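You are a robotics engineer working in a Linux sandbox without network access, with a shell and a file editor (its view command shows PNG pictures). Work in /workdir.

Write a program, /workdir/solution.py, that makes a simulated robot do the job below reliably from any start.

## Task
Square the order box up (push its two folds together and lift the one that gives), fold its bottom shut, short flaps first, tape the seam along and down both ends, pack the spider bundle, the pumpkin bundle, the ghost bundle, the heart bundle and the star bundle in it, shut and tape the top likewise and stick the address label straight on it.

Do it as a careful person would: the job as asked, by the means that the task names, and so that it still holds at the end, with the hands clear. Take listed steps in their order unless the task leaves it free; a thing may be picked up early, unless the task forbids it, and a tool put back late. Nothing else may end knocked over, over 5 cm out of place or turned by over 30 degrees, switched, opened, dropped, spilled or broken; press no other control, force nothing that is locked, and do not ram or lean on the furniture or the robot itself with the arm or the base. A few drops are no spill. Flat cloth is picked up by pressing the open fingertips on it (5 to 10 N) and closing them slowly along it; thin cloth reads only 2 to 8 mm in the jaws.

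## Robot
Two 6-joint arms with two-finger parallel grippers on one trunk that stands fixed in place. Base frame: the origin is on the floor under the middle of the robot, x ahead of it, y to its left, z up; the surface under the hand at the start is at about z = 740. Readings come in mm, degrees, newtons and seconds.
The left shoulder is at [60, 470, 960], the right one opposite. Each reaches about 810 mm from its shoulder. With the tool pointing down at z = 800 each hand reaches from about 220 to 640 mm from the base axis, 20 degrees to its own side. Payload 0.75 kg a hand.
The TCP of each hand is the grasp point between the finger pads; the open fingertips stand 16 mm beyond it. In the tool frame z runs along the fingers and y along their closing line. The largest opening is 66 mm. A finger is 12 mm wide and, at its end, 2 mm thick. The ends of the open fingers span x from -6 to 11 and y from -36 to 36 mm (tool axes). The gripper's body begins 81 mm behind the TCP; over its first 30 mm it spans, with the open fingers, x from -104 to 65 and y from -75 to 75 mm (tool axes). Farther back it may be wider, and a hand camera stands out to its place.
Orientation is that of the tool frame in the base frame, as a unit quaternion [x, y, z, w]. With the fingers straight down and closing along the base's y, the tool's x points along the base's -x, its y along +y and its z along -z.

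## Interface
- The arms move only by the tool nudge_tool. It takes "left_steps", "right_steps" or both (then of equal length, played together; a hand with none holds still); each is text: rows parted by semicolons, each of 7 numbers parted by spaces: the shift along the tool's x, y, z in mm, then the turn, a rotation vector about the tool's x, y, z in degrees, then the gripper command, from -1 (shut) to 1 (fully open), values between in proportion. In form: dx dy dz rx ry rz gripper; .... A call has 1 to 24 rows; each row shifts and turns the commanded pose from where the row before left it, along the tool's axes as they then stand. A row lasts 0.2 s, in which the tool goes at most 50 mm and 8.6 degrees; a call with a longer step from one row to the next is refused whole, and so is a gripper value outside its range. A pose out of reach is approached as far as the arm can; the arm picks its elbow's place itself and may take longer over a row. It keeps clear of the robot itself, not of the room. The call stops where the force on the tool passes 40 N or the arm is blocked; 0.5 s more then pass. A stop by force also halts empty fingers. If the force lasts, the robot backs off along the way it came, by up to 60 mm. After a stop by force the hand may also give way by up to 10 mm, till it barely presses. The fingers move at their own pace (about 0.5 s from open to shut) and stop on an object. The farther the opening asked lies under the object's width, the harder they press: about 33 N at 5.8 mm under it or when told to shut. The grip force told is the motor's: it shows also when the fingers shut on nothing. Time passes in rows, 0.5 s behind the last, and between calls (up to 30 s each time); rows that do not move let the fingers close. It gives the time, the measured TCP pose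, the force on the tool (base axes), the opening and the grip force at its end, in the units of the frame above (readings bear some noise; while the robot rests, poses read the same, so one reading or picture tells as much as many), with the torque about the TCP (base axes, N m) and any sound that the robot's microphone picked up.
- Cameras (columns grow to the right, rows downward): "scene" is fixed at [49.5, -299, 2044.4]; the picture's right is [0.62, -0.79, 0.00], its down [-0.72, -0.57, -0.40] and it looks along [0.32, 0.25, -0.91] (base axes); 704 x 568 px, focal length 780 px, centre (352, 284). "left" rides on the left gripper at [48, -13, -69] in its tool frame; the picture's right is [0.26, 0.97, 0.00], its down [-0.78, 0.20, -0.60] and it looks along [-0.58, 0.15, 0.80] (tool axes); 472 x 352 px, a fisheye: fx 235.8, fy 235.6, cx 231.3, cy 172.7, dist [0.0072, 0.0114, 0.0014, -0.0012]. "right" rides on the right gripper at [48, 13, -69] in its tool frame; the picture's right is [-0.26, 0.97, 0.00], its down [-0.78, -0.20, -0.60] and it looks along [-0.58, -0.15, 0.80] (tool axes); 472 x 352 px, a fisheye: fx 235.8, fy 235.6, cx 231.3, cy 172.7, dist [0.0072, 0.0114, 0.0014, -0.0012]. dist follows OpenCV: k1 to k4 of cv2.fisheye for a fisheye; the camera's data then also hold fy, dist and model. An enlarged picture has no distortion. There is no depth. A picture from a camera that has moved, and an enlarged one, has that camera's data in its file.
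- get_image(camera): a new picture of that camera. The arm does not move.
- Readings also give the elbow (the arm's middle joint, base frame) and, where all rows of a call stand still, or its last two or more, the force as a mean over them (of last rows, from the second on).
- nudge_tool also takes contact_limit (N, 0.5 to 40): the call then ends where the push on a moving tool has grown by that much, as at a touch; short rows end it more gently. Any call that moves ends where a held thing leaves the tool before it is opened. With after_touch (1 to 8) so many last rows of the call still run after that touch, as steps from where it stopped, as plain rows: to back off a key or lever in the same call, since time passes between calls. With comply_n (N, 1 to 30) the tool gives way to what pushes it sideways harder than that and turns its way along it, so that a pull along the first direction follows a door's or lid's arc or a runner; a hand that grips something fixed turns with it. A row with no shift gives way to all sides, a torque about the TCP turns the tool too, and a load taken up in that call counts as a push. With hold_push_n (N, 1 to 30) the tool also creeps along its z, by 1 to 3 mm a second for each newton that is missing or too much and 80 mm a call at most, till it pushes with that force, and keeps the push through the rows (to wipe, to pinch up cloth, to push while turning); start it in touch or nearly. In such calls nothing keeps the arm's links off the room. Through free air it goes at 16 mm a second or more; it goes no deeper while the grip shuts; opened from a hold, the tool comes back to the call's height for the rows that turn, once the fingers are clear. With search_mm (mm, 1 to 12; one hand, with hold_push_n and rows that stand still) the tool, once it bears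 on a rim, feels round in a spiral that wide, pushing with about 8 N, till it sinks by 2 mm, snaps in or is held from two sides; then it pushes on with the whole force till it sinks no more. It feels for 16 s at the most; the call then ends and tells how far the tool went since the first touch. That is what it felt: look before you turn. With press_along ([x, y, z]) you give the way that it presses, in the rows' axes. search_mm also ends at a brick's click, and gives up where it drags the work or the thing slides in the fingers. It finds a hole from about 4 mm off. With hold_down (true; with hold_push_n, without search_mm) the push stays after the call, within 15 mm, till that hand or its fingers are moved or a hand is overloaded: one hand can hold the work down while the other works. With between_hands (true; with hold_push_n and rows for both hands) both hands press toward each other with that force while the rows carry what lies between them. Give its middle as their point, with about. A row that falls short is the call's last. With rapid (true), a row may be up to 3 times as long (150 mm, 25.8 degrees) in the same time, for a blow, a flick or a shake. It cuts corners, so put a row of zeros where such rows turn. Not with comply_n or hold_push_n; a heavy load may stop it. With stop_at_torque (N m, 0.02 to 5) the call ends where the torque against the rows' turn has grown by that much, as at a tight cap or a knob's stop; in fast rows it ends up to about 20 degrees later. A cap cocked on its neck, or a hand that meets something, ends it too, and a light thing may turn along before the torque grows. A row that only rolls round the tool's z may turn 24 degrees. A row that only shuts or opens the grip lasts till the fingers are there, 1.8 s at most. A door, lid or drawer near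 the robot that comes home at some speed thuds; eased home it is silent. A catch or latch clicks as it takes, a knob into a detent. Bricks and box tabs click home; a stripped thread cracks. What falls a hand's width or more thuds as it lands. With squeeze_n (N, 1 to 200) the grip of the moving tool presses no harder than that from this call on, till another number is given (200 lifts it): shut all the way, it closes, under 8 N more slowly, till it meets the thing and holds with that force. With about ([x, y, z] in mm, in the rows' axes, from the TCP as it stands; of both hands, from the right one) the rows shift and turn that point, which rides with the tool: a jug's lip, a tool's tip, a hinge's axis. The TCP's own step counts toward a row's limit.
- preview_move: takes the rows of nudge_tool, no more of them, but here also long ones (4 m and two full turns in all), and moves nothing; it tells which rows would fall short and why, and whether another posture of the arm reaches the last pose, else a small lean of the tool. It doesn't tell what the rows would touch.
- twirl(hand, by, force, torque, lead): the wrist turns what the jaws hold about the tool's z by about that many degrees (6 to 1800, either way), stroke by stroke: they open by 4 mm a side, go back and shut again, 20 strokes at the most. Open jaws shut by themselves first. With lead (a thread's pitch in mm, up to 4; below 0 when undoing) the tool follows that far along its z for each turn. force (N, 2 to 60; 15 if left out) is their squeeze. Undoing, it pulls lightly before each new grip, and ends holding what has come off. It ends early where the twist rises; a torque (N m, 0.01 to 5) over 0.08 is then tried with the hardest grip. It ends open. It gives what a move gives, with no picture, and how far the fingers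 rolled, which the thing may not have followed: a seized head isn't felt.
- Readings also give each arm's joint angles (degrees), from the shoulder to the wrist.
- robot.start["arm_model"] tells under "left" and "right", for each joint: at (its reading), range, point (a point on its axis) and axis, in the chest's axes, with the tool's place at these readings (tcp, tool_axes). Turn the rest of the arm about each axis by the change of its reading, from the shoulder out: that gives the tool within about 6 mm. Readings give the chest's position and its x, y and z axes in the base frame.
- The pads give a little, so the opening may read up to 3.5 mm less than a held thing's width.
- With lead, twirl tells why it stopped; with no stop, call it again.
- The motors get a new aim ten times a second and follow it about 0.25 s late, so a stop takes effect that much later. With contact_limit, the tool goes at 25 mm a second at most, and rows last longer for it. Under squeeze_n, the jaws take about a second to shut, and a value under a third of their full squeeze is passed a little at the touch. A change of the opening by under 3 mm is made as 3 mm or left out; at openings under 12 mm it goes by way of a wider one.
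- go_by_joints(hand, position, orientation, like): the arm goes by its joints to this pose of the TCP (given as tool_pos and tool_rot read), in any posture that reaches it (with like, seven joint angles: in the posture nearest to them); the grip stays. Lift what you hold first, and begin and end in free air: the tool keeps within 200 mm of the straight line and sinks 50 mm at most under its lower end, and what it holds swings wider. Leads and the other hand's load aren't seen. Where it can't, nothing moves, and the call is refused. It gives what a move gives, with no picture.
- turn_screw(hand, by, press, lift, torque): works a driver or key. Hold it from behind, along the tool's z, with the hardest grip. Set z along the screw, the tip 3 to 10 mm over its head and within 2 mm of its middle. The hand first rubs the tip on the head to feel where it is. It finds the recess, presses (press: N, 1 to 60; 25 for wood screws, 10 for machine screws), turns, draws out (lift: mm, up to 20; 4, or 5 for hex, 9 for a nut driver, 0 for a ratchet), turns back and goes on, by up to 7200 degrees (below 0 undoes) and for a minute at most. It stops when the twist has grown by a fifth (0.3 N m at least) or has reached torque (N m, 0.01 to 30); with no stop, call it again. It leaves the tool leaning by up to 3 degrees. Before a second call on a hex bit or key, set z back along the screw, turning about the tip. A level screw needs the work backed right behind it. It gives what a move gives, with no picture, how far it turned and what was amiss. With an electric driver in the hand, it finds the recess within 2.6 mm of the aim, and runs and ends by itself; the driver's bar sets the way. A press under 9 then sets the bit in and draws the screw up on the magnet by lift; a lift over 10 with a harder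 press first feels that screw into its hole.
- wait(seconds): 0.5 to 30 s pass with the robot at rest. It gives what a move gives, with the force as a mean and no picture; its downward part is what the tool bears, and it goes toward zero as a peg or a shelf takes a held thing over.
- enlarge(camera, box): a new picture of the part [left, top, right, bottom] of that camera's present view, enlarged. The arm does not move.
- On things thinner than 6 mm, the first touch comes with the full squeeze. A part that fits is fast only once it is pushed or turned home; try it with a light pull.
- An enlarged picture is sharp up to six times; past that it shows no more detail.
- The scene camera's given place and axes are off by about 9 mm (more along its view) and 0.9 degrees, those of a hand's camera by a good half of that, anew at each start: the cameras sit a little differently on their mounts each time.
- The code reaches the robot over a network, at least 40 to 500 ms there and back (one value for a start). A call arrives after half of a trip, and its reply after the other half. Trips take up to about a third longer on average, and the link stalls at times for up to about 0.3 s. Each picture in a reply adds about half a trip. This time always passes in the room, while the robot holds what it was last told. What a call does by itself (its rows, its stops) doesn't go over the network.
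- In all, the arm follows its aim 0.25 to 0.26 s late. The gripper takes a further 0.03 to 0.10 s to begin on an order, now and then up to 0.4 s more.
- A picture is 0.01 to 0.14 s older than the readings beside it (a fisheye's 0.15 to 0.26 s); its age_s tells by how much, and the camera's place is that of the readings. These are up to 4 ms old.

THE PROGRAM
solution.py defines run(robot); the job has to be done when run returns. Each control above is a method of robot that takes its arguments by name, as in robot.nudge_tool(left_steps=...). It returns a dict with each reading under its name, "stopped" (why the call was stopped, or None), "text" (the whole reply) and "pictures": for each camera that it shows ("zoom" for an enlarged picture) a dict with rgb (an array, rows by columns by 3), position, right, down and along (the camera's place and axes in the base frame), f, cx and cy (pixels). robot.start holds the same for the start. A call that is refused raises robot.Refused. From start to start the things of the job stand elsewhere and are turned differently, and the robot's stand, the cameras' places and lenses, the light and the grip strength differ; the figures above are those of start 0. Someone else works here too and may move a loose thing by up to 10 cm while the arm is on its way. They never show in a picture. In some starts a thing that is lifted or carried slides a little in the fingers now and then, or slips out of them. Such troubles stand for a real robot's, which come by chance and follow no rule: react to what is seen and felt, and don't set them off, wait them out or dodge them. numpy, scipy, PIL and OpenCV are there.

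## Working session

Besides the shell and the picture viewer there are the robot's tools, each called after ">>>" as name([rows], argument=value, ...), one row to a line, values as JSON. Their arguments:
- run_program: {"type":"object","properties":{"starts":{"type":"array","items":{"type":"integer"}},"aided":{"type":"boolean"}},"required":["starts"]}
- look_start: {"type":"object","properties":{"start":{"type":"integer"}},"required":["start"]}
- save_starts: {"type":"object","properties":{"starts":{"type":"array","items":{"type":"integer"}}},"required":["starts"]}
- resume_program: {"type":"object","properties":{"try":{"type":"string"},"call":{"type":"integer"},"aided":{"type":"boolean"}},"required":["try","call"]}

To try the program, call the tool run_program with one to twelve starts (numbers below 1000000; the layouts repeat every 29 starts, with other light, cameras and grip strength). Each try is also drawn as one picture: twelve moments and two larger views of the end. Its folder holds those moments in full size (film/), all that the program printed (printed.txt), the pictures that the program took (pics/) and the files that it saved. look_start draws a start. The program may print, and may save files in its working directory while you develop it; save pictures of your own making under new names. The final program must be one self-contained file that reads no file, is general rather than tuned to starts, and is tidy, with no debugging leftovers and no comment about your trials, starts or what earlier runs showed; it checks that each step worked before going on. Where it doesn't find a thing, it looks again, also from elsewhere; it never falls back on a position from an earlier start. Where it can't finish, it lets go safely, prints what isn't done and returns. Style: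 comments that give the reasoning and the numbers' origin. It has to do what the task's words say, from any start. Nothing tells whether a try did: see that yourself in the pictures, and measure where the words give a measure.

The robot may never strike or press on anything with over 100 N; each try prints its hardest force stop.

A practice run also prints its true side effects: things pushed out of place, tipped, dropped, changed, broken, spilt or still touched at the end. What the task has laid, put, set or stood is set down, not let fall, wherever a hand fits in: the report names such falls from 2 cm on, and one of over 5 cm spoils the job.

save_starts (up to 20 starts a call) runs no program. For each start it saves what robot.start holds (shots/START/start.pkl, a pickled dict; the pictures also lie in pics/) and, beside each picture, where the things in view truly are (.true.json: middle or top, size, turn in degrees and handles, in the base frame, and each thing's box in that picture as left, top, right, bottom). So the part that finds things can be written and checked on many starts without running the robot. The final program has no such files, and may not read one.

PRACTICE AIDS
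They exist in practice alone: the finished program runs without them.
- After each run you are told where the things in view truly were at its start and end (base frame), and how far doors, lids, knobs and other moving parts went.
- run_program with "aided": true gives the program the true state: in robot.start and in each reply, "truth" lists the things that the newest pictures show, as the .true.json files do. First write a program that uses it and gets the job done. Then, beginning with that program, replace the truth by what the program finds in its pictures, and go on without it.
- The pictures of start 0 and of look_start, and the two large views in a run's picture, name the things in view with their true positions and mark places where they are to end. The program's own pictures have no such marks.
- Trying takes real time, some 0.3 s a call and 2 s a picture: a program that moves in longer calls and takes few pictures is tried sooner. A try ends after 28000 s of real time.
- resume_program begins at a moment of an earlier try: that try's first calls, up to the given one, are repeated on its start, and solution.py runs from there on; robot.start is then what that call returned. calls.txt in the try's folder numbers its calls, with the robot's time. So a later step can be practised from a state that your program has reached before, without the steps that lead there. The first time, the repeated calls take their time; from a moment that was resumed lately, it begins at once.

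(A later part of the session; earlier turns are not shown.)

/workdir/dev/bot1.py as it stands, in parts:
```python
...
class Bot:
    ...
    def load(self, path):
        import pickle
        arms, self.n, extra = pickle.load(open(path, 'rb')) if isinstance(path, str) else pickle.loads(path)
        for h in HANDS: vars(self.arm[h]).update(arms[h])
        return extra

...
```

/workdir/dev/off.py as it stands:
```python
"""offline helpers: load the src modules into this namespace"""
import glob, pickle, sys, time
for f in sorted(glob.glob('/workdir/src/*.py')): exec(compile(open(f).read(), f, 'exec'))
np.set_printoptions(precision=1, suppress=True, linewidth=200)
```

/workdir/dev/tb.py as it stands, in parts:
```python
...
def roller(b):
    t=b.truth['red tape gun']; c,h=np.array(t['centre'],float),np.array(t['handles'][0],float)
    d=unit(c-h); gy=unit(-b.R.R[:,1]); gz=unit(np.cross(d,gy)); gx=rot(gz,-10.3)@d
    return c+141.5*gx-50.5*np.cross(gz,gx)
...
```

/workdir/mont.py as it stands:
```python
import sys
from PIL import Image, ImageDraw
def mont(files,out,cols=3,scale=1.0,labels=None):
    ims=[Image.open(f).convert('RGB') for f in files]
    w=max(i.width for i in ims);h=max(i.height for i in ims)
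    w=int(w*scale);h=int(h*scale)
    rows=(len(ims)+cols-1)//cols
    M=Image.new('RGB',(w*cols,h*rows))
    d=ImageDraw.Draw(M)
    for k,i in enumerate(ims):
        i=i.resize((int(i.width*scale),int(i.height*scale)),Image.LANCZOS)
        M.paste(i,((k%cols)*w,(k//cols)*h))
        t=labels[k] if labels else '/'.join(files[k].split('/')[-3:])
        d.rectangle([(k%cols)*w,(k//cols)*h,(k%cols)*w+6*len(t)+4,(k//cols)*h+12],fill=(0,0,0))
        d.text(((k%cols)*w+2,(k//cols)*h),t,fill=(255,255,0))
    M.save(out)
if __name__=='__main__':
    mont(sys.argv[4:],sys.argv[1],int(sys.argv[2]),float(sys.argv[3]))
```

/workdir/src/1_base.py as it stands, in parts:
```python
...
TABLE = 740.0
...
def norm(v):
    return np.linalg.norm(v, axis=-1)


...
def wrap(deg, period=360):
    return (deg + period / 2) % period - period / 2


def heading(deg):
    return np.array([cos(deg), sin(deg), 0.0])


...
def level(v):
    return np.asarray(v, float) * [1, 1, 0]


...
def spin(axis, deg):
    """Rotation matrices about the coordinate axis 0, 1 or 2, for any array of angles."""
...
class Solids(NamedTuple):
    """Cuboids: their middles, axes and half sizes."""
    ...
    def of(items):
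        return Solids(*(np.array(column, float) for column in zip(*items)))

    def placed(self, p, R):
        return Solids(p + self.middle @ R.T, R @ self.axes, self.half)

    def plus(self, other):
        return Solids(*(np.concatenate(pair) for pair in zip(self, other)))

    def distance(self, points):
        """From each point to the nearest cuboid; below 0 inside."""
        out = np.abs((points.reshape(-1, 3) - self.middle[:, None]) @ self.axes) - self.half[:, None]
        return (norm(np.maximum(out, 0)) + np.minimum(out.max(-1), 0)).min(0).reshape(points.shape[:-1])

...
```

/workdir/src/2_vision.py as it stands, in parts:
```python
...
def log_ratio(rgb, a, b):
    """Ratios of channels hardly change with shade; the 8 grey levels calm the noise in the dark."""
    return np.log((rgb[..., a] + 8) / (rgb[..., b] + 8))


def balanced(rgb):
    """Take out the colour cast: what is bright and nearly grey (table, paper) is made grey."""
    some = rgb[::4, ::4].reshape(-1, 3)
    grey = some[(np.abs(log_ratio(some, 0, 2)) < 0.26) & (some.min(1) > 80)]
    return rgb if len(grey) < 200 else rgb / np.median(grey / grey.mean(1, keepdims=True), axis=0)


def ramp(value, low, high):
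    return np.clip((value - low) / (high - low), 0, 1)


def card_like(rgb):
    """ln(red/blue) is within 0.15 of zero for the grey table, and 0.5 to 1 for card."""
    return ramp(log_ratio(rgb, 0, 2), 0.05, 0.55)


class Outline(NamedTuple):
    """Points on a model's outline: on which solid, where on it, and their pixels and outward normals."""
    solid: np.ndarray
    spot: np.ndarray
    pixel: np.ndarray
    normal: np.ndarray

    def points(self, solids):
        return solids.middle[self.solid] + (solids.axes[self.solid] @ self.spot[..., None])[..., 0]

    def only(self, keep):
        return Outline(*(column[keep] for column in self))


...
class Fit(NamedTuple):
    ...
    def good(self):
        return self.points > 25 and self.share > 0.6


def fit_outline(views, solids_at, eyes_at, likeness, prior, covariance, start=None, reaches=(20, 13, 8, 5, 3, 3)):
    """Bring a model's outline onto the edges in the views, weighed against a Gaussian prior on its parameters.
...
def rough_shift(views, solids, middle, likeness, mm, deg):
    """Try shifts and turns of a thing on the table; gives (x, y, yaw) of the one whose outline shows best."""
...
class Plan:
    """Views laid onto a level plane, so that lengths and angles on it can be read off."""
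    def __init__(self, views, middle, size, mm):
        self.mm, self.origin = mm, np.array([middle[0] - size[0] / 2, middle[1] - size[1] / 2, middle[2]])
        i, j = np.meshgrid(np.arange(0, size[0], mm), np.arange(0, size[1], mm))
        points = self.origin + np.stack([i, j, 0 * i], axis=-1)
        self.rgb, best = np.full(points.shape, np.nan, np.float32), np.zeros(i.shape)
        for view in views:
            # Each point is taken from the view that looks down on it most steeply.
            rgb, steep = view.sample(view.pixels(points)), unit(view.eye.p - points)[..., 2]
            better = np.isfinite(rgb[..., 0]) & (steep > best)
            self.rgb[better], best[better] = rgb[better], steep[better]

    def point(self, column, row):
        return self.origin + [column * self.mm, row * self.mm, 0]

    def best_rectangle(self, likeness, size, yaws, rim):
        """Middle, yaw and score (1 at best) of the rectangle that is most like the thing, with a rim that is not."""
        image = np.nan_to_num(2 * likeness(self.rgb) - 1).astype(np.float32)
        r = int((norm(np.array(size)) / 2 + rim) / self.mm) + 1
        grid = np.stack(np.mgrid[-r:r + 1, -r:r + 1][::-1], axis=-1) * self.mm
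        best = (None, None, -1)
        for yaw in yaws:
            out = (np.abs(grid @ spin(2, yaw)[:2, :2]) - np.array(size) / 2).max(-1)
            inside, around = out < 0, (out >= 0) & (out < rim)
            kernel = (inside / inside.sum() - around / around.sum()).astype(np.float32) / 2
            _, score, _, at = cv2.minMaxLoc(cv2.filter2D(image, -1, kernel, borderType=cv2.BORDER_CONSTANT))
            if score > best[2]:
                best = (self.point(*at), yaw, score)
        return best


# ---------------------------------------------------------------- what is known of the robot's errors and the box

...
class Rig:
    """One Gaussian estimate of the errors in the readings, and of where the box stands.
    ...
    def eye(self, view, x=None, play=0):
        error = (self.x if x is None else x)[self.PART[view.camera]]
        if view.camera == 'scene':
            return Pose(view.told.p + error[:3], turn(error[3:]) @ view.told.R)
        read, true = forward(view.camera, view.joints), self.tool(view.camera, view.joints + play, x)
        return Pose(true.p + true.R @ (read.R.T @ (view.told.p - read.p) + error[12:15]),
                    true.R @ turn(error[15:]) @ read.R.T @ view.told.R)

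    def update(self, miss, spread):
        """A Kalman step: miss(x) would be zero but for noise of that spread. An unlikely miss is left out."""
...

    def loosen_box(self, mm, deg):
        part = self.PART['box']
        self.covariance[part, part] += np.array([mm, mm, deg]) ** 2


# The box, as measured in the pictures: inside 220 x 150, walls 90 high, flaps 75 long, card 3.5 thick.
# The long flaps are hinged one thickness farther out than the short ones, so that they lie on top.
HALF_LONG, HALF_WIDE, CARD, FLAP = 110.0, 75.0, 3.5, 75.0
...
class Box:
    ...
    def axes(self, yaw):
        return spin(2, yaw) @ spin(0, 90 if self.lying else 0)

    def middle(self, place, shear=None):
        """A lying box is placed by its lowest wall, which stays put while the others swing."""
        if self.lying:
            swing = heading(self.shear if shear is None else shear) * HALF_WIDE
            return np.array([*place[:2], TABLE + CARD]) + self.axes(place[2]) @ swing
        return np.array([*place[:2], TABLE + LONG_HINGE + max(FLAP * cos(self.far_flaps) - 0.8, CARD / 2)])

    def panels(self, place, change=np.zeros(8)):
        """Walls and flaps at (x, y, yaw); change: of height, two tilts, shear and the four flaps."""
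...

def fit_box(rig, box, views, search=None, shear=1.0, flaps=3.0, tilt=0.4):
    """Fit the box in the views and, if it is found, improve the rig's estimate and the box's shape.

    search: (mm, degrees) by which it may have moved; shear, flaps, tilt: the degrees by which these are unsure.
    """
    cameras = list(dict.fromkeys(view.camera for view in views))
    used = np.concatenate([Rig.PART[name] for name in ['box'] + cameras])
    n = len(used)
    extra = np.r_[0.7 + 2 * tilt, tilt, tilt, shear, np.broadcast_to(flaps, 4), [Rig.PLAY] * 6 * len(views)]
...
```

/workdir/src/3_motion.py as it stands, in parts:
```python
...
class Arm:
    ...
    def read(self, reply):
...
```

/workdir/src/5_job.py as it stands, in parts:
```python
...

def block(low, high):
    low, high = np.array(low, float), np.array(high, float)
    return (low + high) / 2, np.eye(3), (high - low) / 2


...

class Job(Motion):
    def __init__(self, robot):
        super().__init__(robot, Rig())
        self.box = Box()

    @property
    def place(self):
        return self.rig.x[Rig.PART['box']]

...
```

View /workdir/v/a.png

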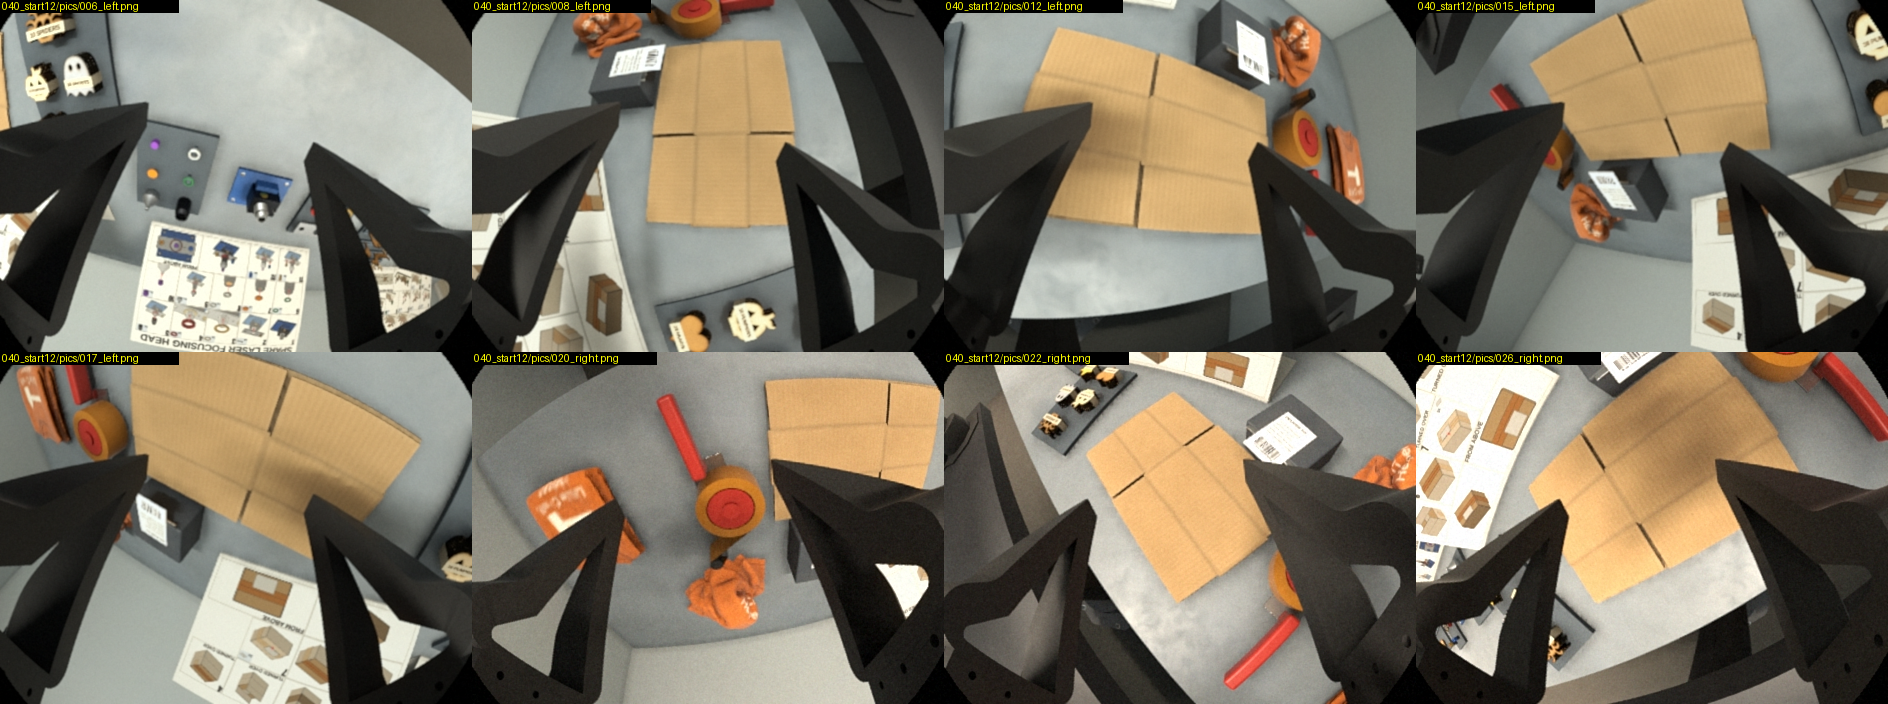

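```bash
cd /workdir && cat > dev/o4.py <<'EOF'
exec(open('/workdir/dev/off.py').read())
import json
rows=[]
for st in range(29):
    S=pickle.load(open(f'/workdir/shots/{st}/start.pkl','rb')); T={}
    for c in ('scene','left','right'): T.update({t['name']:t for t in json.load(open(f'/workdir/shots/{st}/pics/000_{c}.true.json'))['things']})
    g=lambda n:(*map(int,T[n]['centre'][:2]),int(T[n]['yaw'])) if n in T else None
    t=T['order box inside']; u=heading(t['yaw']); c=np.array(t['top'])+40*np.cross(Z,u)
    print(st,np.array(S['pictures']['scene']['position']).astype(int),'box',c[:2].astype(int),int(t['yaw']),'board',g('order picking board'),'gun',g('red tape gun'),'label',g('address label'),T.get('label feeder',{}).get('size'))
EOF
python3 dev/o4.py; python3 mont.py v/a.png 3 0.8 runs/040_start12/pics/004_scene.png runs/040_start12/pics/03?_zoom.png runs/040_start26/pics/03?_zoom.png
```

```text
0 [  49 -299 2044] box [457 -23] -78 board (468, 226, -96) gun None label (652, -268, -90) None
1 [ 214  -93 1707] box [492 -20] -96 board (562, 211, 92) gun None label (665, -248, -103) None
2 [ 126   52 1747] box [449 -92] -102 board (358, 233, 8) gun None label (649, -312, -86) None
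3 [ 347  266 1740] box [ 448 -118] -107 board (455, 187, -95) gun None label (624, -300, -93) None
4 [ 185  324 2069] box [472 -90] -110 board (445, 195, -90) gun None label (647, -310, -60) None
5 [  46  -30 1735] box [394 -56] -117 board (394, 204, -92) gun None label (570, -317, -56) None
6 [ 280   76 1760] box [438 -59] -107 board (455, 190, -89) gun None label (608, -302, -87) None
7 [ 421 -383 1680] box [ 470 -185] -111 board (510, 63, -98) gun None label (623, -391, -89) None
8 [ 381 -386 1729] box [ 449 -218] -120 board (439, 93, -91) gun None label (639, -380, -88) None
9 [ 236  262 1752] box [ 549 -166] -159 board (347, 152, -179) gun None label (632, -390, -90) None
10 [ 160 -118 1745] box [420 -87] -101 board (412, 163, 90) gun None label (601, -364, -91) None
11 [ 170  338 1723] box [417   3] -90 board (395, 295, -90) gun None label (571, -184, -96) None
12 [ 341 -663 1479] box [ 479 -113] -96 board (442, 179, 104) gun None label (610, -295, -96) None
13 [ 265 -105 1739] box [496   0] -89 board (512, 238, -91) gun None label (655, -239, -103) None
14 [ 356    0 1757] box [482 -64] -95 board (497, 188, -89) gun None label (665, -283, -90) None
15 [ 106  111 1747] box [490 -19] -110 board (451, 254, -94) gun None label (639, -268, -87) None
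16 [ 228  309 1900] box [445 -82] -82 board None gun None label (629, -278, -91) None
17 [ 314  684 1515] box [ 443 -105] -88 board (372, 209, 171) gun None label (628, -270, -93) None
18 [ 255  212 1764] box [439 -94] -109 board (408, 211, -90) gun None label (590, -318, -88) None
19 [ 377  343 1739] box [463  -8] -91 board (450, 241, -97) gun None label (654, -234, -113) None
20 [  33  -31 2075] box [ 411 -187] -113 board (436, 98, -91) gun None label (579, -416, -68) None
21 [ 309  -19 1794] box [478 -50] -70 board (437, 207, -88) gun None label (652, -331, -89) None
22 [ 201  195 1720] box [511  10] -118 board (413, 264, 95) gun None label (614, -194, -109) None
23 [ 238  119 1743] box [457 -77] -121 board (357, 259, 6) gun None label (612, -294, -96) None
24 [ 155  -90 1751] box [ 389 -120] -109 board (418, 155, -87) gun None label (590, -340, -78) None
25 [ 111  147 1768] box [388  45] -114 board (386, 296, -90) gun None label (569, -200, -100) None
26 [ 398  255 1695] box [ 433 -141] -97 board (478, 131, 105) gun None label (629, -368, -77) None
27 [ 362 -196 1758] box [476  -5] -87 board (464, 244, -88) gun None label (703, -240, -104) None
28 [ 144  168 1723] box [457  -1] -89 board (456, 258, -90) gun None label (619, -249, -96) None
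```

View /workdir/v/a.png

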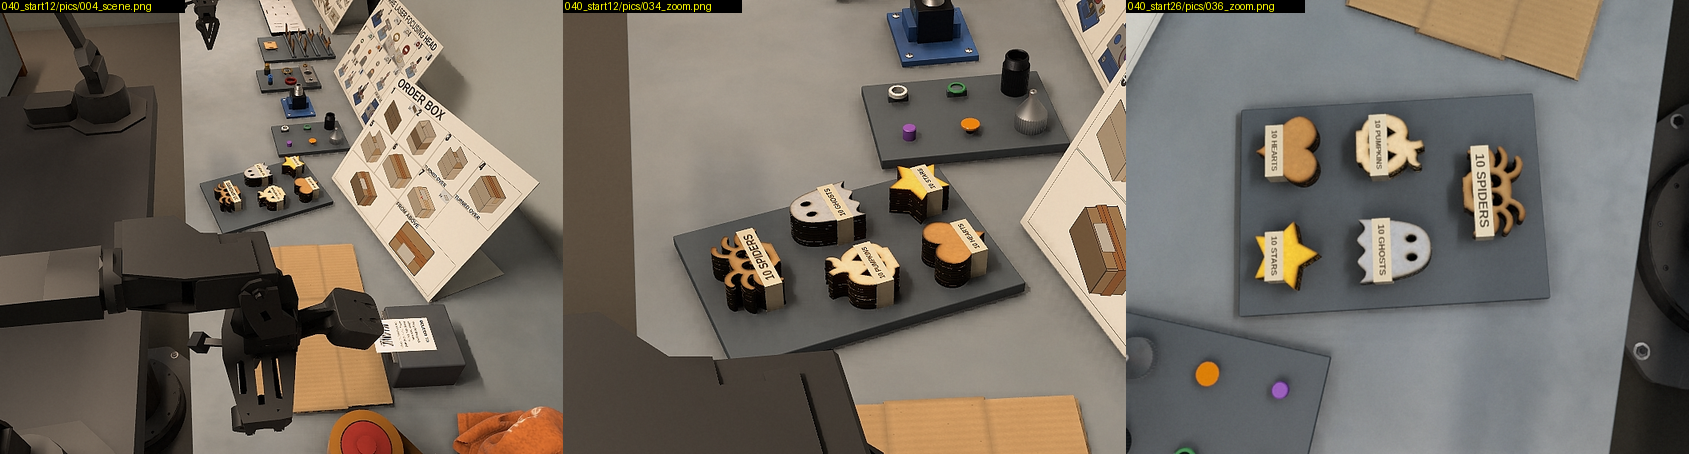

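```bash
cd /workdir && cat >> dev/off.py <<'EOF'
import json
_G=globals()
class _U(pickle.Unpickler):
    def persistent_load(s,n): return _G[n]
def state(f):
    job=Job.__new__(Job); vars(job).update(_U(open(glob.glob(f)[0],'rb')).load()[0]); return job
def show(plan,gamma=0.7): return (255*np.clip(np.nan_to_num(plan.rgb)/255,0,1)**gamma).astype(np.uint8)
def write(ims,cols,name='v/a.png'):
    h=max(i.shape[0] for i in ims); w=max(i.shape[1] for i in ims); ims=[np.pad(i,((0,h-i.shape[0]),(0,w-i.shape[1]),(0,0))) for i in ims]
    while len(ims)%cols: ims.append(ims[0]*0)
    cv2.imwrite('/workdir/'+name,np.vstack([np.hstack(ims[i:i+cols]) for i in range(0,len(ims),cols)])[...,::-1])
def shot(st):
    S=pickle.load(open(f'/workdir/shots/{st}/start.pkl','rb')); T={}
    for c in ('scene','left','right'): T.update({t['name']:t for t in json.load(open(f'/workdir/shots/{st}/pics/000_{c}.true.json'))['things']})
    class R:
        start=S
        def get_image(s,camera): return dict(S,text='',pictures={camera:S['pictures'][camera]})
    return Job(R()),T
EOF
cat > dev/o5.py <<'EOF'
exec(open('/workdir/dev/off.py').read())
ims=[]
for st,c in ((12,(466,-465)),(0,(422,-388)),(9,(455,-560))):
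    job=state(f'/workdir/runs/040_start{st}/state_*'); v=job.views[7]; v.eye=job.rig.eye(v); print(v.camera,v.eye.p)
    p=Plan([v],[*c,780],(380,200),0.6); im=show(p)
    for x in range(-180,181,20):
        for y in range(-80,81,20): cv2.circle(im,(int((190+x)/.6),int((100+y)/.6)),2 if x==0 or y==0 else 1,(0,255,255),-1)
    ims.append(im[::-1])
for st,c in ((12,(640,-295)),(0,(680,-268)),(9,(660,-390))):
    job=state(f'/workdir/runs/040_start{st}/state_*'); v=job.views[0]; v.eye=job.rig.eye(v); print(v.camera,v.eye.p)
    ims.append(show(Plan([v],[*c,815],(380,200),0.6))[::-1])
write(ims,3)
EOF
python3 dev/o5.py; grep -h -A12 '"red tape gun"\|"label feeder"' runs/040_start7/pics/0{22,24}*.json 2>/dev/null | head -5; python3 - <<'EOF'
import pickle
d=pickle.load(open('/workdir/runs/039_start12/data.pkl','rb')); T={}
for x in d: T.update(x['truth'])
for n,t in T.items():
    if 'order box' not in n and 'bundle' not in n: print({k:v for k,v in t.items() if k!='box'})
EOF
```

```text
right [ 301.9 -439.4 1095.5]
right [ 303.7 -436.1 1092.8]
right [ 301.9 -435.4 1090.2]
scene [ 341.2 -663.  1479.1]
scene [  59.5 -299.9 2043.8]
scene [ 230.3  258.5 1749.2]
{'name': 'address label', 'centre': [610.0, -295.0, 815.0], 'size': [62.0, 100.0, 0.0], 'yaw': -96.0, 'tilt': 0, 'foot_top_z': [814.0, 816.0]}
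{'name': 'red tape gun', 'centre': [466.0, -465.0, 769.0], 'size': [307.0, 125.0, 58.0], 'yaw': 5.0, 'tilt': 0, 'foot_top_z': [740.0, 798.0], 'handles': [[374.0, -490.0, 769.0]]}
{'name': 'spacer ring', 'centre': [535.0, 430.0, 764.0], 'size': [20.0, 20.0, 5.0], 'yaw': -90.0, 'tilt': 0, 'foot_top_z': [761.0, 766.0]}
{'name': 'dust cap', 'centre': [535.0, 360.0, 760.0], 'size': [14.0, 14.0, 13.0], 'yaw': -90.0, 'tilt': 0, 'foot_top_z': [753.0, 766.0]}
{'name': 'order leaflet', 'centre': [761.0, 33.0, 873.0], 'size': [420.0, 193.0, 265.0], 'yaw': -77.0, 'tilt': 0, 'foot_top_z': [740.0, 1005.0]}
{'name': 'order picking board', 'centre': [442.0, 179.0, 747.0], 'size': [190.0, 280.0, 14.0], 'yaw': 104.0, 'tilt': 0, 'foot_top_z': [740.0, 753.0]}
{'name': 'label feeder', 'centre': [643.0, -298.0, 777.0], 'size': [120.0, 118.0, 75.0], 'yaw': -96.0, 'tilt': 0, 'foot_top_z': [740.0, 815.0]}
```

View /workdir/v/a.png

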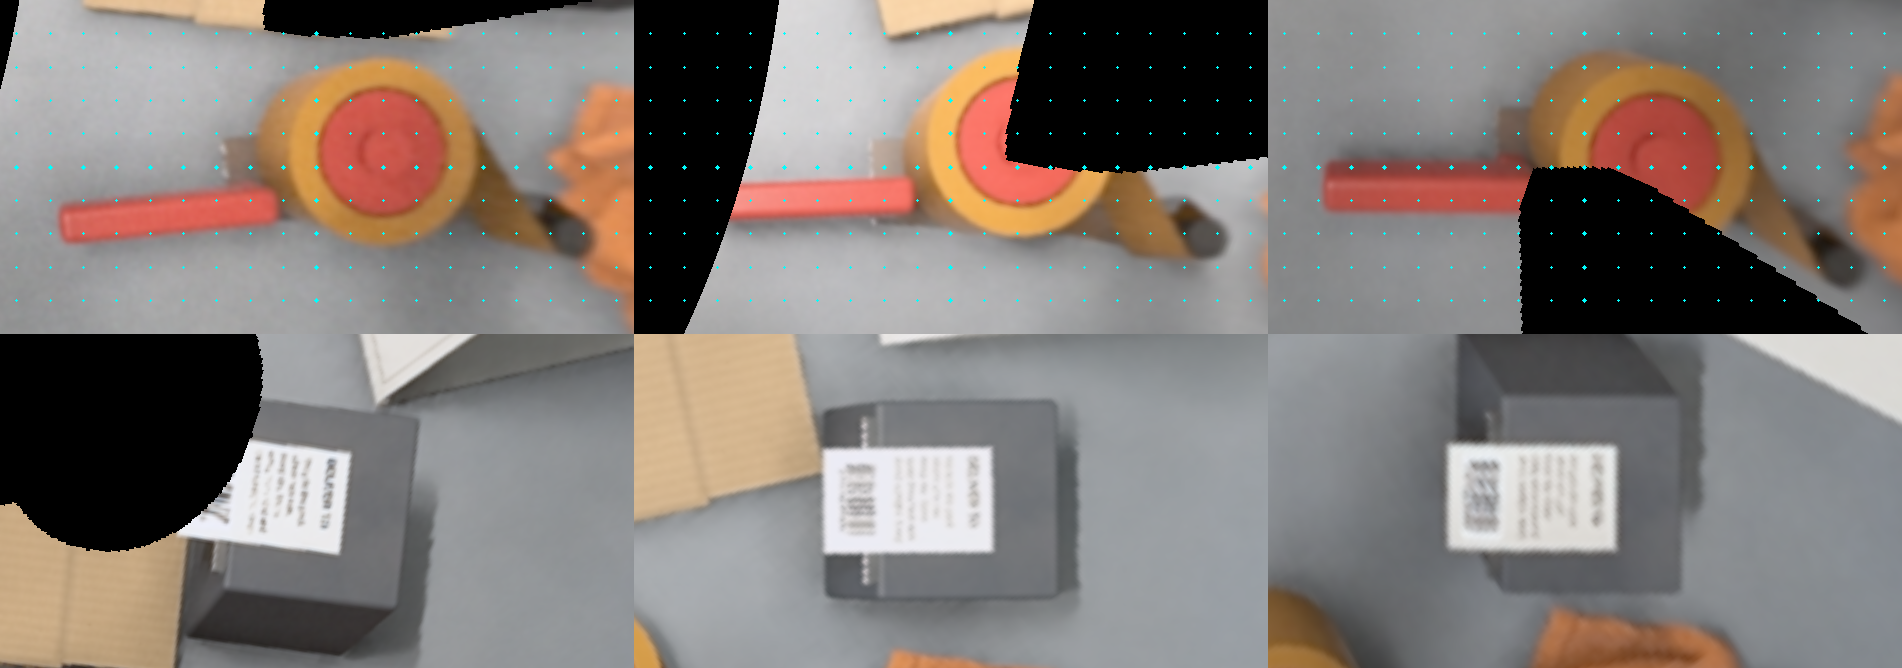

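```bash
cd /workdir && cut -c1-210 runs/010_start2/printed.txt | grep -v '!!' | sed 's/; order box.*//' | head -16; cut -c1-210 runs/011_start2/printed.txt | grep -v '!!' | sed 's/; order box \[/ [/; s/bb=.*l=/l=/' | head -22;  cut -c1-200 runs/012_start2/printed.txt | grep -v '!!' | sed 's/; order box \[/ [/; s/bb=.*l=/l=/' | head -20
```

```text
1 above l p [475.1  40.5 839.9] err [-1.7  2.7 -4. ] [ 0.5  0.1 -0.2] F [-6.8  4.1  0.9] w 0.0 q [37 49 60 31 61 13] 
1 above r p [ 388.6 -367.9  844.5] err [-1.9  0.3  0.1] [-0.5 -0.2  0.2] F [0.4 0.9 2.2] w 0.0 q [  3   9 128  39  42 -14] 
2 above l p [475.7  39.1 767.3] err [-1.1  1.3 -1.6] [-0.2  0.4  0. ] F [-4.2  2.4  1.4] w 0.0 q [37 56 61 34 54  7] 
2 above r p [ 390.  -368.7  768.2] err [-0.5 -0.5 -1.2] [ 0.2  0.1 -0.1] F [1.3 0.4 1.5] w 0.0 q [  3  23 129  53  32 -32] 
3 touch l p [476.4  40.4 757. ] err [-0.4  2.6  3.1] [ 0.3  0.4 -0. ] F [-14.9  14.2  21. ] w 0.0 q [37 58 60 34 54  7] 
3 touch r p [ 389.4 -370.5  751.9] err [-1.1 -2.3 -2.5] [-0.3  0.2  0.2] F [-8.9 -4.1 12.3] w 0.0 q [  3  26 129  56  31 -36] 
9 contact l p [476.5  24.  760.1] err [2.8 0.9 1.8] [ 0.2 -0.4  0.3] F [-6.1 12.8  2.7] w 0.0 q [39 59 57 33 54 10] 
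9 contact r p [ 393.9 -354.6  758.8] err [ 0.3 -1.1  0.4] [ 0.2  0.1 -0.6] F [-3.9 -7.6  2.9] w 0.0 q [  5  25 128  56  30 -32] 
10 load l p [490.1  29.9 762.4] err [16.4  6.8  4.1] [-0.3 -1.4  1.3] F [ 4.8 29.9  1.3] w 0.0 q [38 59 56 33 54  9] 
10 load r p [ 394.2 -345.5  763.5] err [0.6 8.  5.1] [1.9 1.2 0.3] F [ -7.6 -26.1   2.2] w 0.0 q [  6  25 127  55  33 -31] 
13 lift l p [492.1  30.  763.5] err [18.4  6.9  5.2] [-1.1 -1.1  2. ] F [ 4.2 26.3  0.6] w 0.0 q [37 59 56 34 54  9] 
13 lift r p [ 389.9 -340.7  790. ] err [-3.7 12.8  6.6] [2.  1.3 1. ] F [ -1.4 -19.3  -0.1] w 0.0 q [  7  20 128  51  36 -25] 
    14 1.3 6.5 b=165.3; bt=0.0; l=14.7; lb=0.0; lt=0.0
16 arc 20 l p [491.5  29.8 762.2] err [-1.2  0.1 -1.4] [ 0.2 -0.1  0. ] F [-6.4 10.4  0. ] w 0.0 q [37 61 52 32 58 10] 
16 arc 20 r p [ 388.8 -334.1  809.4] err [-0.6 -0.   0.2] [-0.   0.7 -0.3] F [ 0.4 -5.2 -2.9] w 0.0 q [  9  16 128  45  35 -16] 
    17  b=158.1; bt=0.0; fb=0.0; ft=0.0; l=21.9; lb=0.0; lt=0.0 [459.0, -86.0, 743.0] yaw -106.0 tilt 0; rb=-0.0
18 arc 30 l p [492.7  29.9 762.1] err [ 0.   0.2 -1.5] [ 0.  -0.1  0.1] F [-5.2  8.4  1.1] w 0.0 q [37 61 52 32 58 10] 
18 arc 30 r p [ 392.6 -322.6  834.2] err [0.2 0.9 1.3] [ 0.1  0.3 -0.4] F [-1.  -5.  -3.2] w 0.0 q [ 11  13 126  41  38  -9] 
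    19  b=147.4; l=32.6; lb=0.0; lt=0.0 [459.0, -86.0, 743.0] yaw -106.0 tilt 1; rb=-0.0
20 arc 45 l p [492.3  29.4 762.2] err [-0.4 -0.3 -1.4] [ 0.  -0.1  0.1] F [-4.   7.6 -0.1] w 0.0 q [37 61 52 32 58 10] 
20 arc 45 r p [ 399.7 -299.7  864.8] err [0.7 0.9 0.9] [-0.1  0.1 -0.3] F [-1.  -3.7 -2.1] w 0.0 q [ 15  10 122  36  41   1] 
    21  b=131.8; bt=0.0; fb=0.0; l=48.2; lb=0.0; lt=0.0 [458.0, -88.0, 743.0] yaw -106.0 tilt 1; rb=-0.0; rt=-0.0
22 arc 60 l p [489.9  26.4 762.3] err [-2.8 -3.3 -1.3] [ 0.1 -0.  -0.1] F [-3.2  4.5 -0.1] w 0.0 q [38 61 52 32 58 10] 
22 arc 60 r p [ 407.4 -269.2  889.3] err [-0.1  1.5  1.5] [ 0.2 -0.  -0.1] F [-1.6 -3.  -1.8] w 0.0 q [ 19   9 117  33  44   9] 
    23  b=115.4; bt=0.0; l=64.6; lb=0.0; lt=0.0 [456.0, -91.0, 743.0] yaw -106.0 tilt 1; r=64.6; rb=-0.0; rt=-0.0
24 arc 70 l p [489.3  25.7 762.3] err [-3.4 -4.  -1.3] [-0.1  0.1 -0.3] F [-2.7  4.1 -0.5] w 0.0 q [38 61 52 32 58 10] 
24 arc 70 r p [ 412.8 -245.5  899.9] err [-1.3  2.4  1.1] [ 0.2  0.1 -0.3] F [-4.2 -3.7 -0.2] w 0.0 q [ 22  10 113  31  45  15] 
    25  b=105.0; bt=0.0; l=75.0; lb=0.0; lt=0.0 [455.0, -92.0, 744.0] yaw -106.0 tilt 1; r=75.0; rb=-0.0; rt=-0.0
    27  b=158.2; l=21.8; lb=0.0; lt=0.0 [452.0, -96.0, 742.0] yaw -106.0 tilt 0
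    29  b=158.2; l=21.8; lb=0.0; lt=0.0 [452.0, -96.0, 742.0] yaw -106.0 tilt 0
[ 0.3 -3.6 -2.9]
27 press r p [ 412.8 -238.7  901.4] err [-1.8 -4.1 -3.2] [-0.3  0.7 -0.7] F [-1.1 -5.3  5.7] w 0.0 q [ 24  11 112  29  46  18] 
    30  b=126.4; bb=0.0; bt=0.0; lb=0.4 [464.0, -45.0, 749.0] yaw -107.0 tilt 4; r=53.6; rb=-0.0; rt=-0.0
31 arc 90 r p [ 417.9 -208.5  898.1] err [-5.3 -3.9 -9.8] [-1.1  1.7 -0. ] F [-3.2 -3.4  0.1] w 0.0 q [ 27  14 107  27  47  23] 
    32  b=113.0; bb=0.0; bt=0.0; lb=3.0 [466.0, -42.0, 744.0] yaw -106.0 tilt 1; r=67.0; rb=-0.0; rt=-0.0
33 arc 120 r p [ 441.8 -125.6  903.1] err [-2.1  6.9 15.3] [ 1.6 -0.8 -0.3] F [-3.  -0.6 18.2] w 0.0 q [35 23 93 26 45 32] 
    34  b=78.5; bb=0.0; bt=0.0; lb=5.2 [466.0, -42.0, 742.0] yaw -106.0 tilt 0; r=101.5; rb=-0.0; rt=-0.0
35 arc 140 r p [453.6 -93.2 863. ] err [-1.3  0.9  8.7] [ 0.5  0.1 -0.4] F [-8.1 -8.  17.7] w 0.0 q [38 32 86 25 44 35] 
    36  b=45.0; l=135.0 [461.0, -86.0, 742.0] yaw -103.0 tilt 0; r=135.0; rb=-0.0; rt=-0.0
37 arc 110 r p [ 432.1 -156.3  891.2] err [-5.3 -1.  -7.6] [-0.8  1.4  0.2] F [3.8 4.2 1.3] w 0.0 q [33 21 98 26 47 29] 
    38  b=63.0; bb=-0.5; bt=0.0; fb=0.1 [454.0, -112.0, 742.0] yaw -103.0 tilt 0; r=117.0; rb=-0.0; rt=-0.0
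39 arc 90 r p [ 418.4 -205.8  905.5] err [-4.8 -1.2 -2.4] [-0.3  0.5  0.2] F [5.8 1.6 5.3] w 0.0 q [ 28  13 107  28  46  22] 
    40  b=83.3; bb=-0.5; bt=0.0; fb=0.1 [454.0, -112.0, 742.0] yaw -103.0 tilt 0; r=96.7; rb=-0.0; rt=-0.0
    42  b=96.2; l=83.8 [454.0, -112.0, 742.0] yaw -103.0 tilt 0; r=83.8; rb=-0.0
    44  b=96.3; l=83.7 [454.0, -112.0, 742.0] yaw -103.0 tilt 0; r=83.7; rb=-0.0
```

```bash
cd /workdir && python3 - <<'EOF'
p='src/2_vision.py'; s=open(p).read()
s=s.replace('''    """Take out the colour cast: what is bright and nearly grey (table, paper) is made grey."""
    some = rgb[::4, ::4].reshape(-1, 3)
    grey = some[(np.abs(log_ratio(some, 0, 2)) < 0.26) & (some.min(1) > 80)]
    return rgb if len(grey) < 200 else rgb / np.median(grey / grey.mean(1, keepdims=True), axis=0)
''','''    """Take out colour cast and exposure: what is bright and nearly grey, mostly the table, becomes a grey of 140."""
    some = rgb[::4, ::4].reshape(-1, 3)
    grey = some[(np.abs(log_ratio(some, 0, 2)) < 0.26) & (some.min(1) > 85)]
    if len(grey) < 200:
        return rgb
    brightness = grey.mean(1, keepdims=True)
    return rgb / np.median(grey / brightness, axis=0) * (140 / np.median(brightness))
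''')
s=s.replace('''class Outline(NamedTuple):''','''def red_like(rgb):
    """The gun's red falls off from red to green only; card and orange cloth fall off evenly down to blue."""
    return ramp(log_ratio(rgb, 0, 1) - log_ratio(rgb, 1, 2), 0.2, 0.6)


def paper_like(rgb):
    return ramp(rgb.min(-1), 100, 175)


def board_like(rgb):
    """Darker than the table, or coloured like a bundle."""
    return np.maximum(1 - ramp(rgb.mean(-1), 88, 118), ramp(log_ratio(rgb, 0, 2), 0.1, 0.3))


class Outline(NamedTuple):''')
a=s.index("    def best_rectangle"); b=s.index("# ---------------------------------------------------------------- what is known")
s=s[:a]+'''    def best_match(self, image, solids, yaws, rim=14):
        """Place (x, y, yaw) and score (1 at best) where the image is 1 within the solids' footprint and 0 round it."""
        image = np.nan_to_num(2 * image - 1).astype(np.float32)
        r = int(((norm(solids.middle[:, :2]) + norm(solids.half[:, :2])).max() + rim) / self.mm) + 1
        grid = np.stack(np.mgrid[-r:r + 1, -r:r + 1, 0:1], axis=-1)[:, :, 0, [1, 0, 2]] * self.mm
        footprint = Solids(level(solids.middle), solids.axes, solids.half + [0, 0, 1000])
        best = (None, -1)
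        for yaw in yaws:
            out = footprint.distance(grid @ spin(2, yaw))
            inside, around = out < 0, (out >= 0) & (out < rim)
            kernel = (inside / inside.sum() - around / around.sum()).astype(np.float32) / 2
            _, score, _, at = cv2.minMaxLoc(cv2.filter2D(image, -1, kernel, borderType=cv2.BORDER_CONSTANT))
            if score > best[1]:
                best = (np.array([*self.point(*at)[:2], yaw]), score)
        return best


def at_place(solids, place):
    return solids.placed(np.array([*place[:2], 0]), spin(2, place[2]))


def refine(views, solids, likeness, place):
    """The place (x, y, yaw) of a thing from its outline, starting some mm off; None if the outline does not show."""
    fit = fit_outline(views, lambda x: at_place(solids, x), lambda x: [view.eye for view in views], likeness,
                      place, np.diag([15.0, 15.0, 6.0]) ** 2, reaches=(13, 8, 5, 3, 3))
    return fit.x if fit.good else None


'''+s[b:]
a=s.index("def fit_box(")
s=s[:a]+'''def fit_box(rig, box, views, moved=(0, 0), shear=1.0, flaps=3.0, tilt=0.4):
    """Fit the box in the views and, if it is found, improve the rig's estimate and the box's shape.

    moved: mm and degrees by which it may have slid; shear, flaps, tilt: the degrees by which these are unsure.
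    If it does not fit well there, it is sought as far off as someone may have pushed it.
    """
    cameras = list(dict.fromkeys(view.camera for view in views))
    used = np.concatenate([Rig.PART[name] for name in ['box'] + cameras])
    n = len(used)
    extra = np.r_[0.7 + 2 * tilt, tilt, tilt, shear, np.broadcast_to(flaps, 4), [Rig.PLAY] * 6 * len(views)]
    prior = np.r_[rig.x[used], 0 * extra]
    cache = {}

    def solids_at(x):
        key = (*x[:3], *x[n:n + 8])
        if key not in cache:
            cache[key] = box.panels(x[:3], x[n:n + 8])
        return cache[key]

    def eyes_at(x):
        full = rig.x.copy()
        full[used] = x[:n]
        return [rig.eye(view, full, play) for view, play in zip(views, x[n + 8:].reshape(-1, 6))]

    def attempt(mm, deg):
        known = rig.covariance + np.diag(np.r_[np.zeros(42), mm, mm, deg] / 2) ** 2
        covariance = np.diag(np.r_[np.zeros(n), extra ** 2])
        covariance[:n, :n] = known[np.ix_(used, used)]
        start = prior.copy()
        if mm > 10:
            start[:3] += rough_shift(views, solids_at(prior), np.r_[prior[:2], 0], card_like, mm, deg)
        return fit_outline(views, solids_at, eyes_at, card_like, prior, covariance, start), known

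    fit, known = attempt(*moved)
    if fit.share < 0.85 or not fit.good:
        fit, known = max((fit, known), attempt(120, 32), key=lambda found: found[0].good * found[0].share)
    if fit.good:
        # The rest of the estimate follows through its correlation with what was fitted.
        before = known[np.ix_(used, used)]
        gain = known[:, used] @ np.linalg.inv(before)
        rig.x += gain @ (fit.x - prior)[:n]
        rig.covariance = known + gain @ (fit.covariance[:n, :n] - before) @ gain.T
        box.shear += fit.x[n + 3]
        box.flaps = box.flaps + fit.x[n + 4:n + 8]
        for view, eye in zip(views, eyes_at(fit.x)):
            view.eye = eye
    return fit
'''
s=s.replace("return self.points > 25 and self.share > 0.6","return self.points > 25 and self.share > 0.6 and self.surprise < 60")
a=s.index("    def loosen_box"); b=s.index("# The box, as measured")
s=s[:a].rstrip()+"\n\n\n"+s[b:]
open(p,'w').write(s)
EOF
cat > src/4_things.py <<'EOF'
# ---------------------------------------------------------------- the things on the table

def block(low, high):
    low, high = np.array(low, float), np.array(high, float)
    return (low + high) / 2, np.eye(3), (high - low) / 2


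def standing(x, y, size, turns=(0,)):
    """Cuboids on the table, about (x, y) in a thing's own axes. Several turned ones make a drum."""
    return [(np.array([x, y, TABLE + size[2] / 2]), spin(2, deg), np.array(size) / 2) for deg in turns]


# Sizes as measured in the pictures, each in the thing's own level axes.
FLAT_BOX = Solids.of(standing(HALF_WIDE, 0, (370, 240, 12)))
BOARD = Solids.of(standing(0, 0, (190, 280, 13)))
BUNDLE_ZONE = Solids.of(standing(0, 0, (160, 256, 44)))
# The gun lies on its side, x from the handle to the roller. It is placed by the middle of its handle.
HANDLE = Solids.of([block((-60, -11, TABLE + 14), (60, 11, TABLE + 44))])
HUB = Solids.of(standing(129, 25.5, (72, 30, 57), (0, 45, 90, 135)))
GUN = HANDLE.plus(Solids.of(standing(129, 25.5, (100, 42, 58), (0, 45, 90, 135)) + standing(205, -20, (85, 55, 58))
                            + standing(65, 15, (50, 50, 58))))
ROLLER, ROLLER_RADIUS = np.array([235.0, -33.5, 0.0]), 12.0
# The label lies on its feeder, x along it from the end that overhangs.
LABEL_HEIGHT = TABLE + 75
LABEL = Solids.of([block((-50, -31, LABEL_HEIGHT - 0.4), (50, 31, LABEL_HEIGHT + 0.4))])
FEEDER = Solids.of(standing(33, 0, (118, 120, 75)))

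PLATE = block((-300, -900, 0), (172, 900, 838))         # the robot's own
FAR_SIDE = block((650, -200, 0), (1500, 1200, 1010))    # where the instruction cards stand
# On long ways the arms also keep above all that lies on the table, which is under 80 mm high.
ROOM = Solids.of([PLATE, FAR_SIDE, block((172, -1200, 0), (1500, 1200, TABLE + 80))])


def find_flat_box(views):
    plan = Plan(views, [450, -150, TABLE + 8], (640, 900), 3)
    return plan.best_match(card_like(plan.rgb), FLAT_BOX, range(-177, 1, 3))


def find_board(views, box):
    plan = Plan(views, [470, 170, TABLE + 13], (560, 700), 3)
    image = np.where(box.distance(plan.points) < 12, 0, board_like(plan.rgb))
    return plan.best_match(image, BOARD, range(-180, 0, 3))


def find_gun(views):
    plan = Plan(views, [430, -450, TABLE + 48], (560, 640), 3)
    return plan.best_match(red_like(plan.rgb), HANDLE.plus(HUB), range(-90, 90, 3))


def find_label(views):
    plan = Plan(views, [600, -330, LABEL_HEIGHT], (400, 560), 2)
    return plan.best_match(paper_like(plan.rgb), LABEL, range(-90, 90, 3))


EOF
python3 - <<'EOF'
p='/workdir/src/2_vision.py'; s=open(p).read()
s=s.replace("        points = self.origin + np.stack([i, j, 0 * i], axis=-1)\n","        points = self.points = self.origin + np.stack([i, j, 0 * i], axis=-1)\n")
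open(p,'w').write(s)
p='/workdir/src/5_job.py'; s=open(p).read()
s=s[:s.index('def block')]+s[s.index('class Job'):]
open(p,'w').write(s)
EOF
cat > dev/o6.py <<'EOF'
exec(open('/workdir/dev/off.py').read())
def rep(name,found,true,period=360):
    p,s=found
    return '%s %.2f %s'%(name,s,'?' if true is None else np.r_[p[:2]-true[:2],wrap(p[2]-true[2],period)].round().astype(int))
for st in range(29):
    job,T=shot(st); t0=time.process_time()
    views=[job.view(c) for c in ('scene','left','right')]
    g=lambda n,d=0:np.r_[T[n]['centre'][:2],T[n]['yaw']+d] if n in T else None
    t=T['order box inside']; u=heading(t['yaw']); c=np.r_[(np.array(t['top'])+40*np.cross(Z,u))[:2],t['yaw']]
    v=views[:1]
    print(st,rep('box',find_flat_box(v),c),rep('board',find_board(v,at_place(FLAT_BOX,c)),g('order picking board'),180),rep('label',find_label(v),g('address label',90)),find_gun(v),'%.1fs'%(time.process_time()-t0))
EOF
python3 dev/o6.py
```

```text
0 box 0.55 [ 3  0 -3] board 0.42 [4 2 0] label 0.88 [-8  2  0] (array([ 321., -404.,    0.]), 0.8576878309249878) 1.7s
1 box 0.66 [6 2 3] board 0.56 [ 3 -4  1] label 0.90 [5 4 1] (array([ 405., -428.,   -9.]), 0.6956654787063599) 1.7s
2 box 0.40 [-34   2  90] board 0.23 [87 43 82] label 0.88 [-3  4 -1] (array([ 450., -326.,  -90.]), 0.36366572976112366) 1.6s
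3 box 0.46 [ 27 110  -1] board 0.55 [ 5 20 -1] label 0.91 [-8 18  0] (array([ 438., -569.,   60.]), 0.568820595741272) 1.6s
4 box 0.47 [17 -5 -1] board 0.49 [138 195  -9] label 0.84 [ 17 -12   0] (array([ 456., -620.,   69.]), 0.577596127986908) 1.6s
5 box 0.64 [-10  -4   0] board 0.55 [  0 -12  -4] label 0.40 [178 187 -46] (array([ 252., -197.,    0.]), 0.16399234533309937) 1.6s
6 box 0.61 [16 18  2] board 0.29 [17 14 -1] label 0.71 [18 20  0] (array([ 366., -506.,    9.]), 0.6941340565681458) 1.6s
7 box 0.70 [-13  -7   0] board 0.40 [-8 -9 -4] label 0.88 [-13  -3   2] (array([ 366., -314.,   87.]), 0.17002905905246735) 1.6s
8 box 0.86 [-20   2   0] board 0.56 [123 198  -5] label 0.80 [-19   4   1] (array([ 432., -446.,  -90.]), 0.23140808939933777) 1.7s
9 box 0.60 [ 1 13  0] board 0.43 [248 157 -88] label 0.56 [ 0 12  0] (array([ 282., -275.,    0.]), 0.2030097395181656) 1.7s
10 box 0.33 [ 4  7 -1] board 0.29 [  3 -10  -3] label 0.90 [-5  2 -2] (array([ 360., -548.,   -3.]), 0.5669044256210327) 1.7s
11 box 0.54 [10  3 -3] board 0.40 [ 8 -7  0] label 0.37 [191 130 -21] (array([ 285., -206.,  -90.]), 0.3329118490219116) 1.7s
12 box 0.88 [1 5 0] board 0.48 [ 51 -23  -8] label 0.88 [-2  5  0] (array([ 372., -440.,  -12.]), 0.42629605531692505) 1.8s
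13 box 0.64 [-1 -9  2] board 0.50 [ -1 -16   1] label 0.94 [-5 -5  1] (array([ 474., -308.,  -87.]), 0.5957714319229126) 1.7s
14 box 0.80 [ 7  1 -1] board 0.53 [11 -5  2] label 0.79 [ 5 -1  0] (array([ 426., -446.,   -9.]), 0.7604349851608276) 1.8s
15 box 0.46 [-4 17 -1] board 0.39 [ 0 13  1] label 0.88 [-5 22  0] (array([ 405., -536.,   45.]), 0.49609050154685974) 1.5s
16 box 0.66 [-13   7   1] board 0.74 ? label 0.89 [-15   4   1] (array([ 408., -614.,   54.]), 0.4867626130580902) 1.3s
17 box 0.24 [ 292 -437   -2] board 0.38 [-20 -26   0] label 0.69 [-18 -22  -3] (array([ 627., -323.,   87.]), 0.16857783496379852) 1.2s
18 box 0.47 [-13   1  -2] board 0.40 [130 113 -90] label 0.71 [-16  -2   1] (array([ 402., -608.,   63.]), 0.4400438368320465) 1.4s
19 box 0.66 [ 5  3 -2] board 0.38 [ 46 -25  85] label 0.85 [8 2 2] (array([ 345., -395.,    9.]), 0.6320436000823975) 1.6s
20 box 0.61 [-21  17  -1] board 0.38 [-18   7   1] label 0.64 [ 73 230 -37] (array([ 324., -581.,    0.]), 0.538378119468689) 1.5s
21 box 0.65 [-4  5 -2] board 0.26 [-10  -6  -2] label 0.80 [-8  7  2] (array([ 333., -425.,   -6.]), 0.8108068704605103) 1.5s
22 box 0.46 [  0 -16   1] board 0.63 [  2 -21   1] label 0.90 [  4 -20   1] (array([ 447., -254.,  -90.]), 0.5430468320846558) 1.5s
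23 box 0.48 [-6  6  1] board 0.33 [-2 -4 -3] label 0.80 [-8  4  0] (array([ 336., -476.,    3.]), 0.6519760489463806) 1.6s
24 box 0.40 [-2  6  1] board 0.34 [ 0 -2  0] label 0.87 [4 4 0] (array([ 309., -557.,    0.]), 0.6121634244918823) 1.7s
25 box 0.67 [-4  2  0] board 0.33 [ -4 -11   0] label 0.18 [113 -36  85] (array([ 570., -263.,   48.]), 0.16704513132572174) 1.7s
26 box 0.73 [2 4 1] board 0.47 [15  7 -3] label 0.79 [ 3  4 -1] (array([ 351., -530.,  -12.]), 0.5862385034561157) 1.7s
27 box 0.68 [4 9 0] board 0.50 [ 8  2 -2] label 0.85 [ 5 12 -1] (array([ 495., -257.,  -90.]), 0.2602434754371643) 1.7s
28 box 0.57 [ 2 10  2] board 0.35 [-5  6  0] label 0.47 [15  7  6] (array([ 432., -518.,   39.]), 0.18716976046562195) 1.7s
```

```bash
cd /workdir && cat > dev/o7.py <<'EOF'
exec(open('/workdir/dev/off.py').read())
ims=[]
for st in (3,4,15,16,22,13,0,21):
    job,T=shot(st); v=job.view('scene'); p=Plan([v],[530,-520,788],(560,500),3); rgb=np.nan_to_num(p.rgb)
    a=log_ratio(rgb,0,1); b=log_ratio(rgb,1,2); m=(a>0.5)
    H,_,_=np.histogram2d(b[m],a[m],bins=[167,187],range=[[-.3,1.4],[0.3,2.2]])
    ims+=[show(p),np.repeat(np.clip(H*60,0,255).astype(np.uint8)[...,None],3,2)]
    for y in (0,.3,.6): ims[-1][int((y+.3)/1.7*167)]=(0,90,0)
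    for x in (.5,1,1.5): ims[-1][:,int((x-.3)/1.9*187)]=(0,90,0)
write(ims,8)
EOF
python3 dev/o7.py
```

```text
(no output)
```

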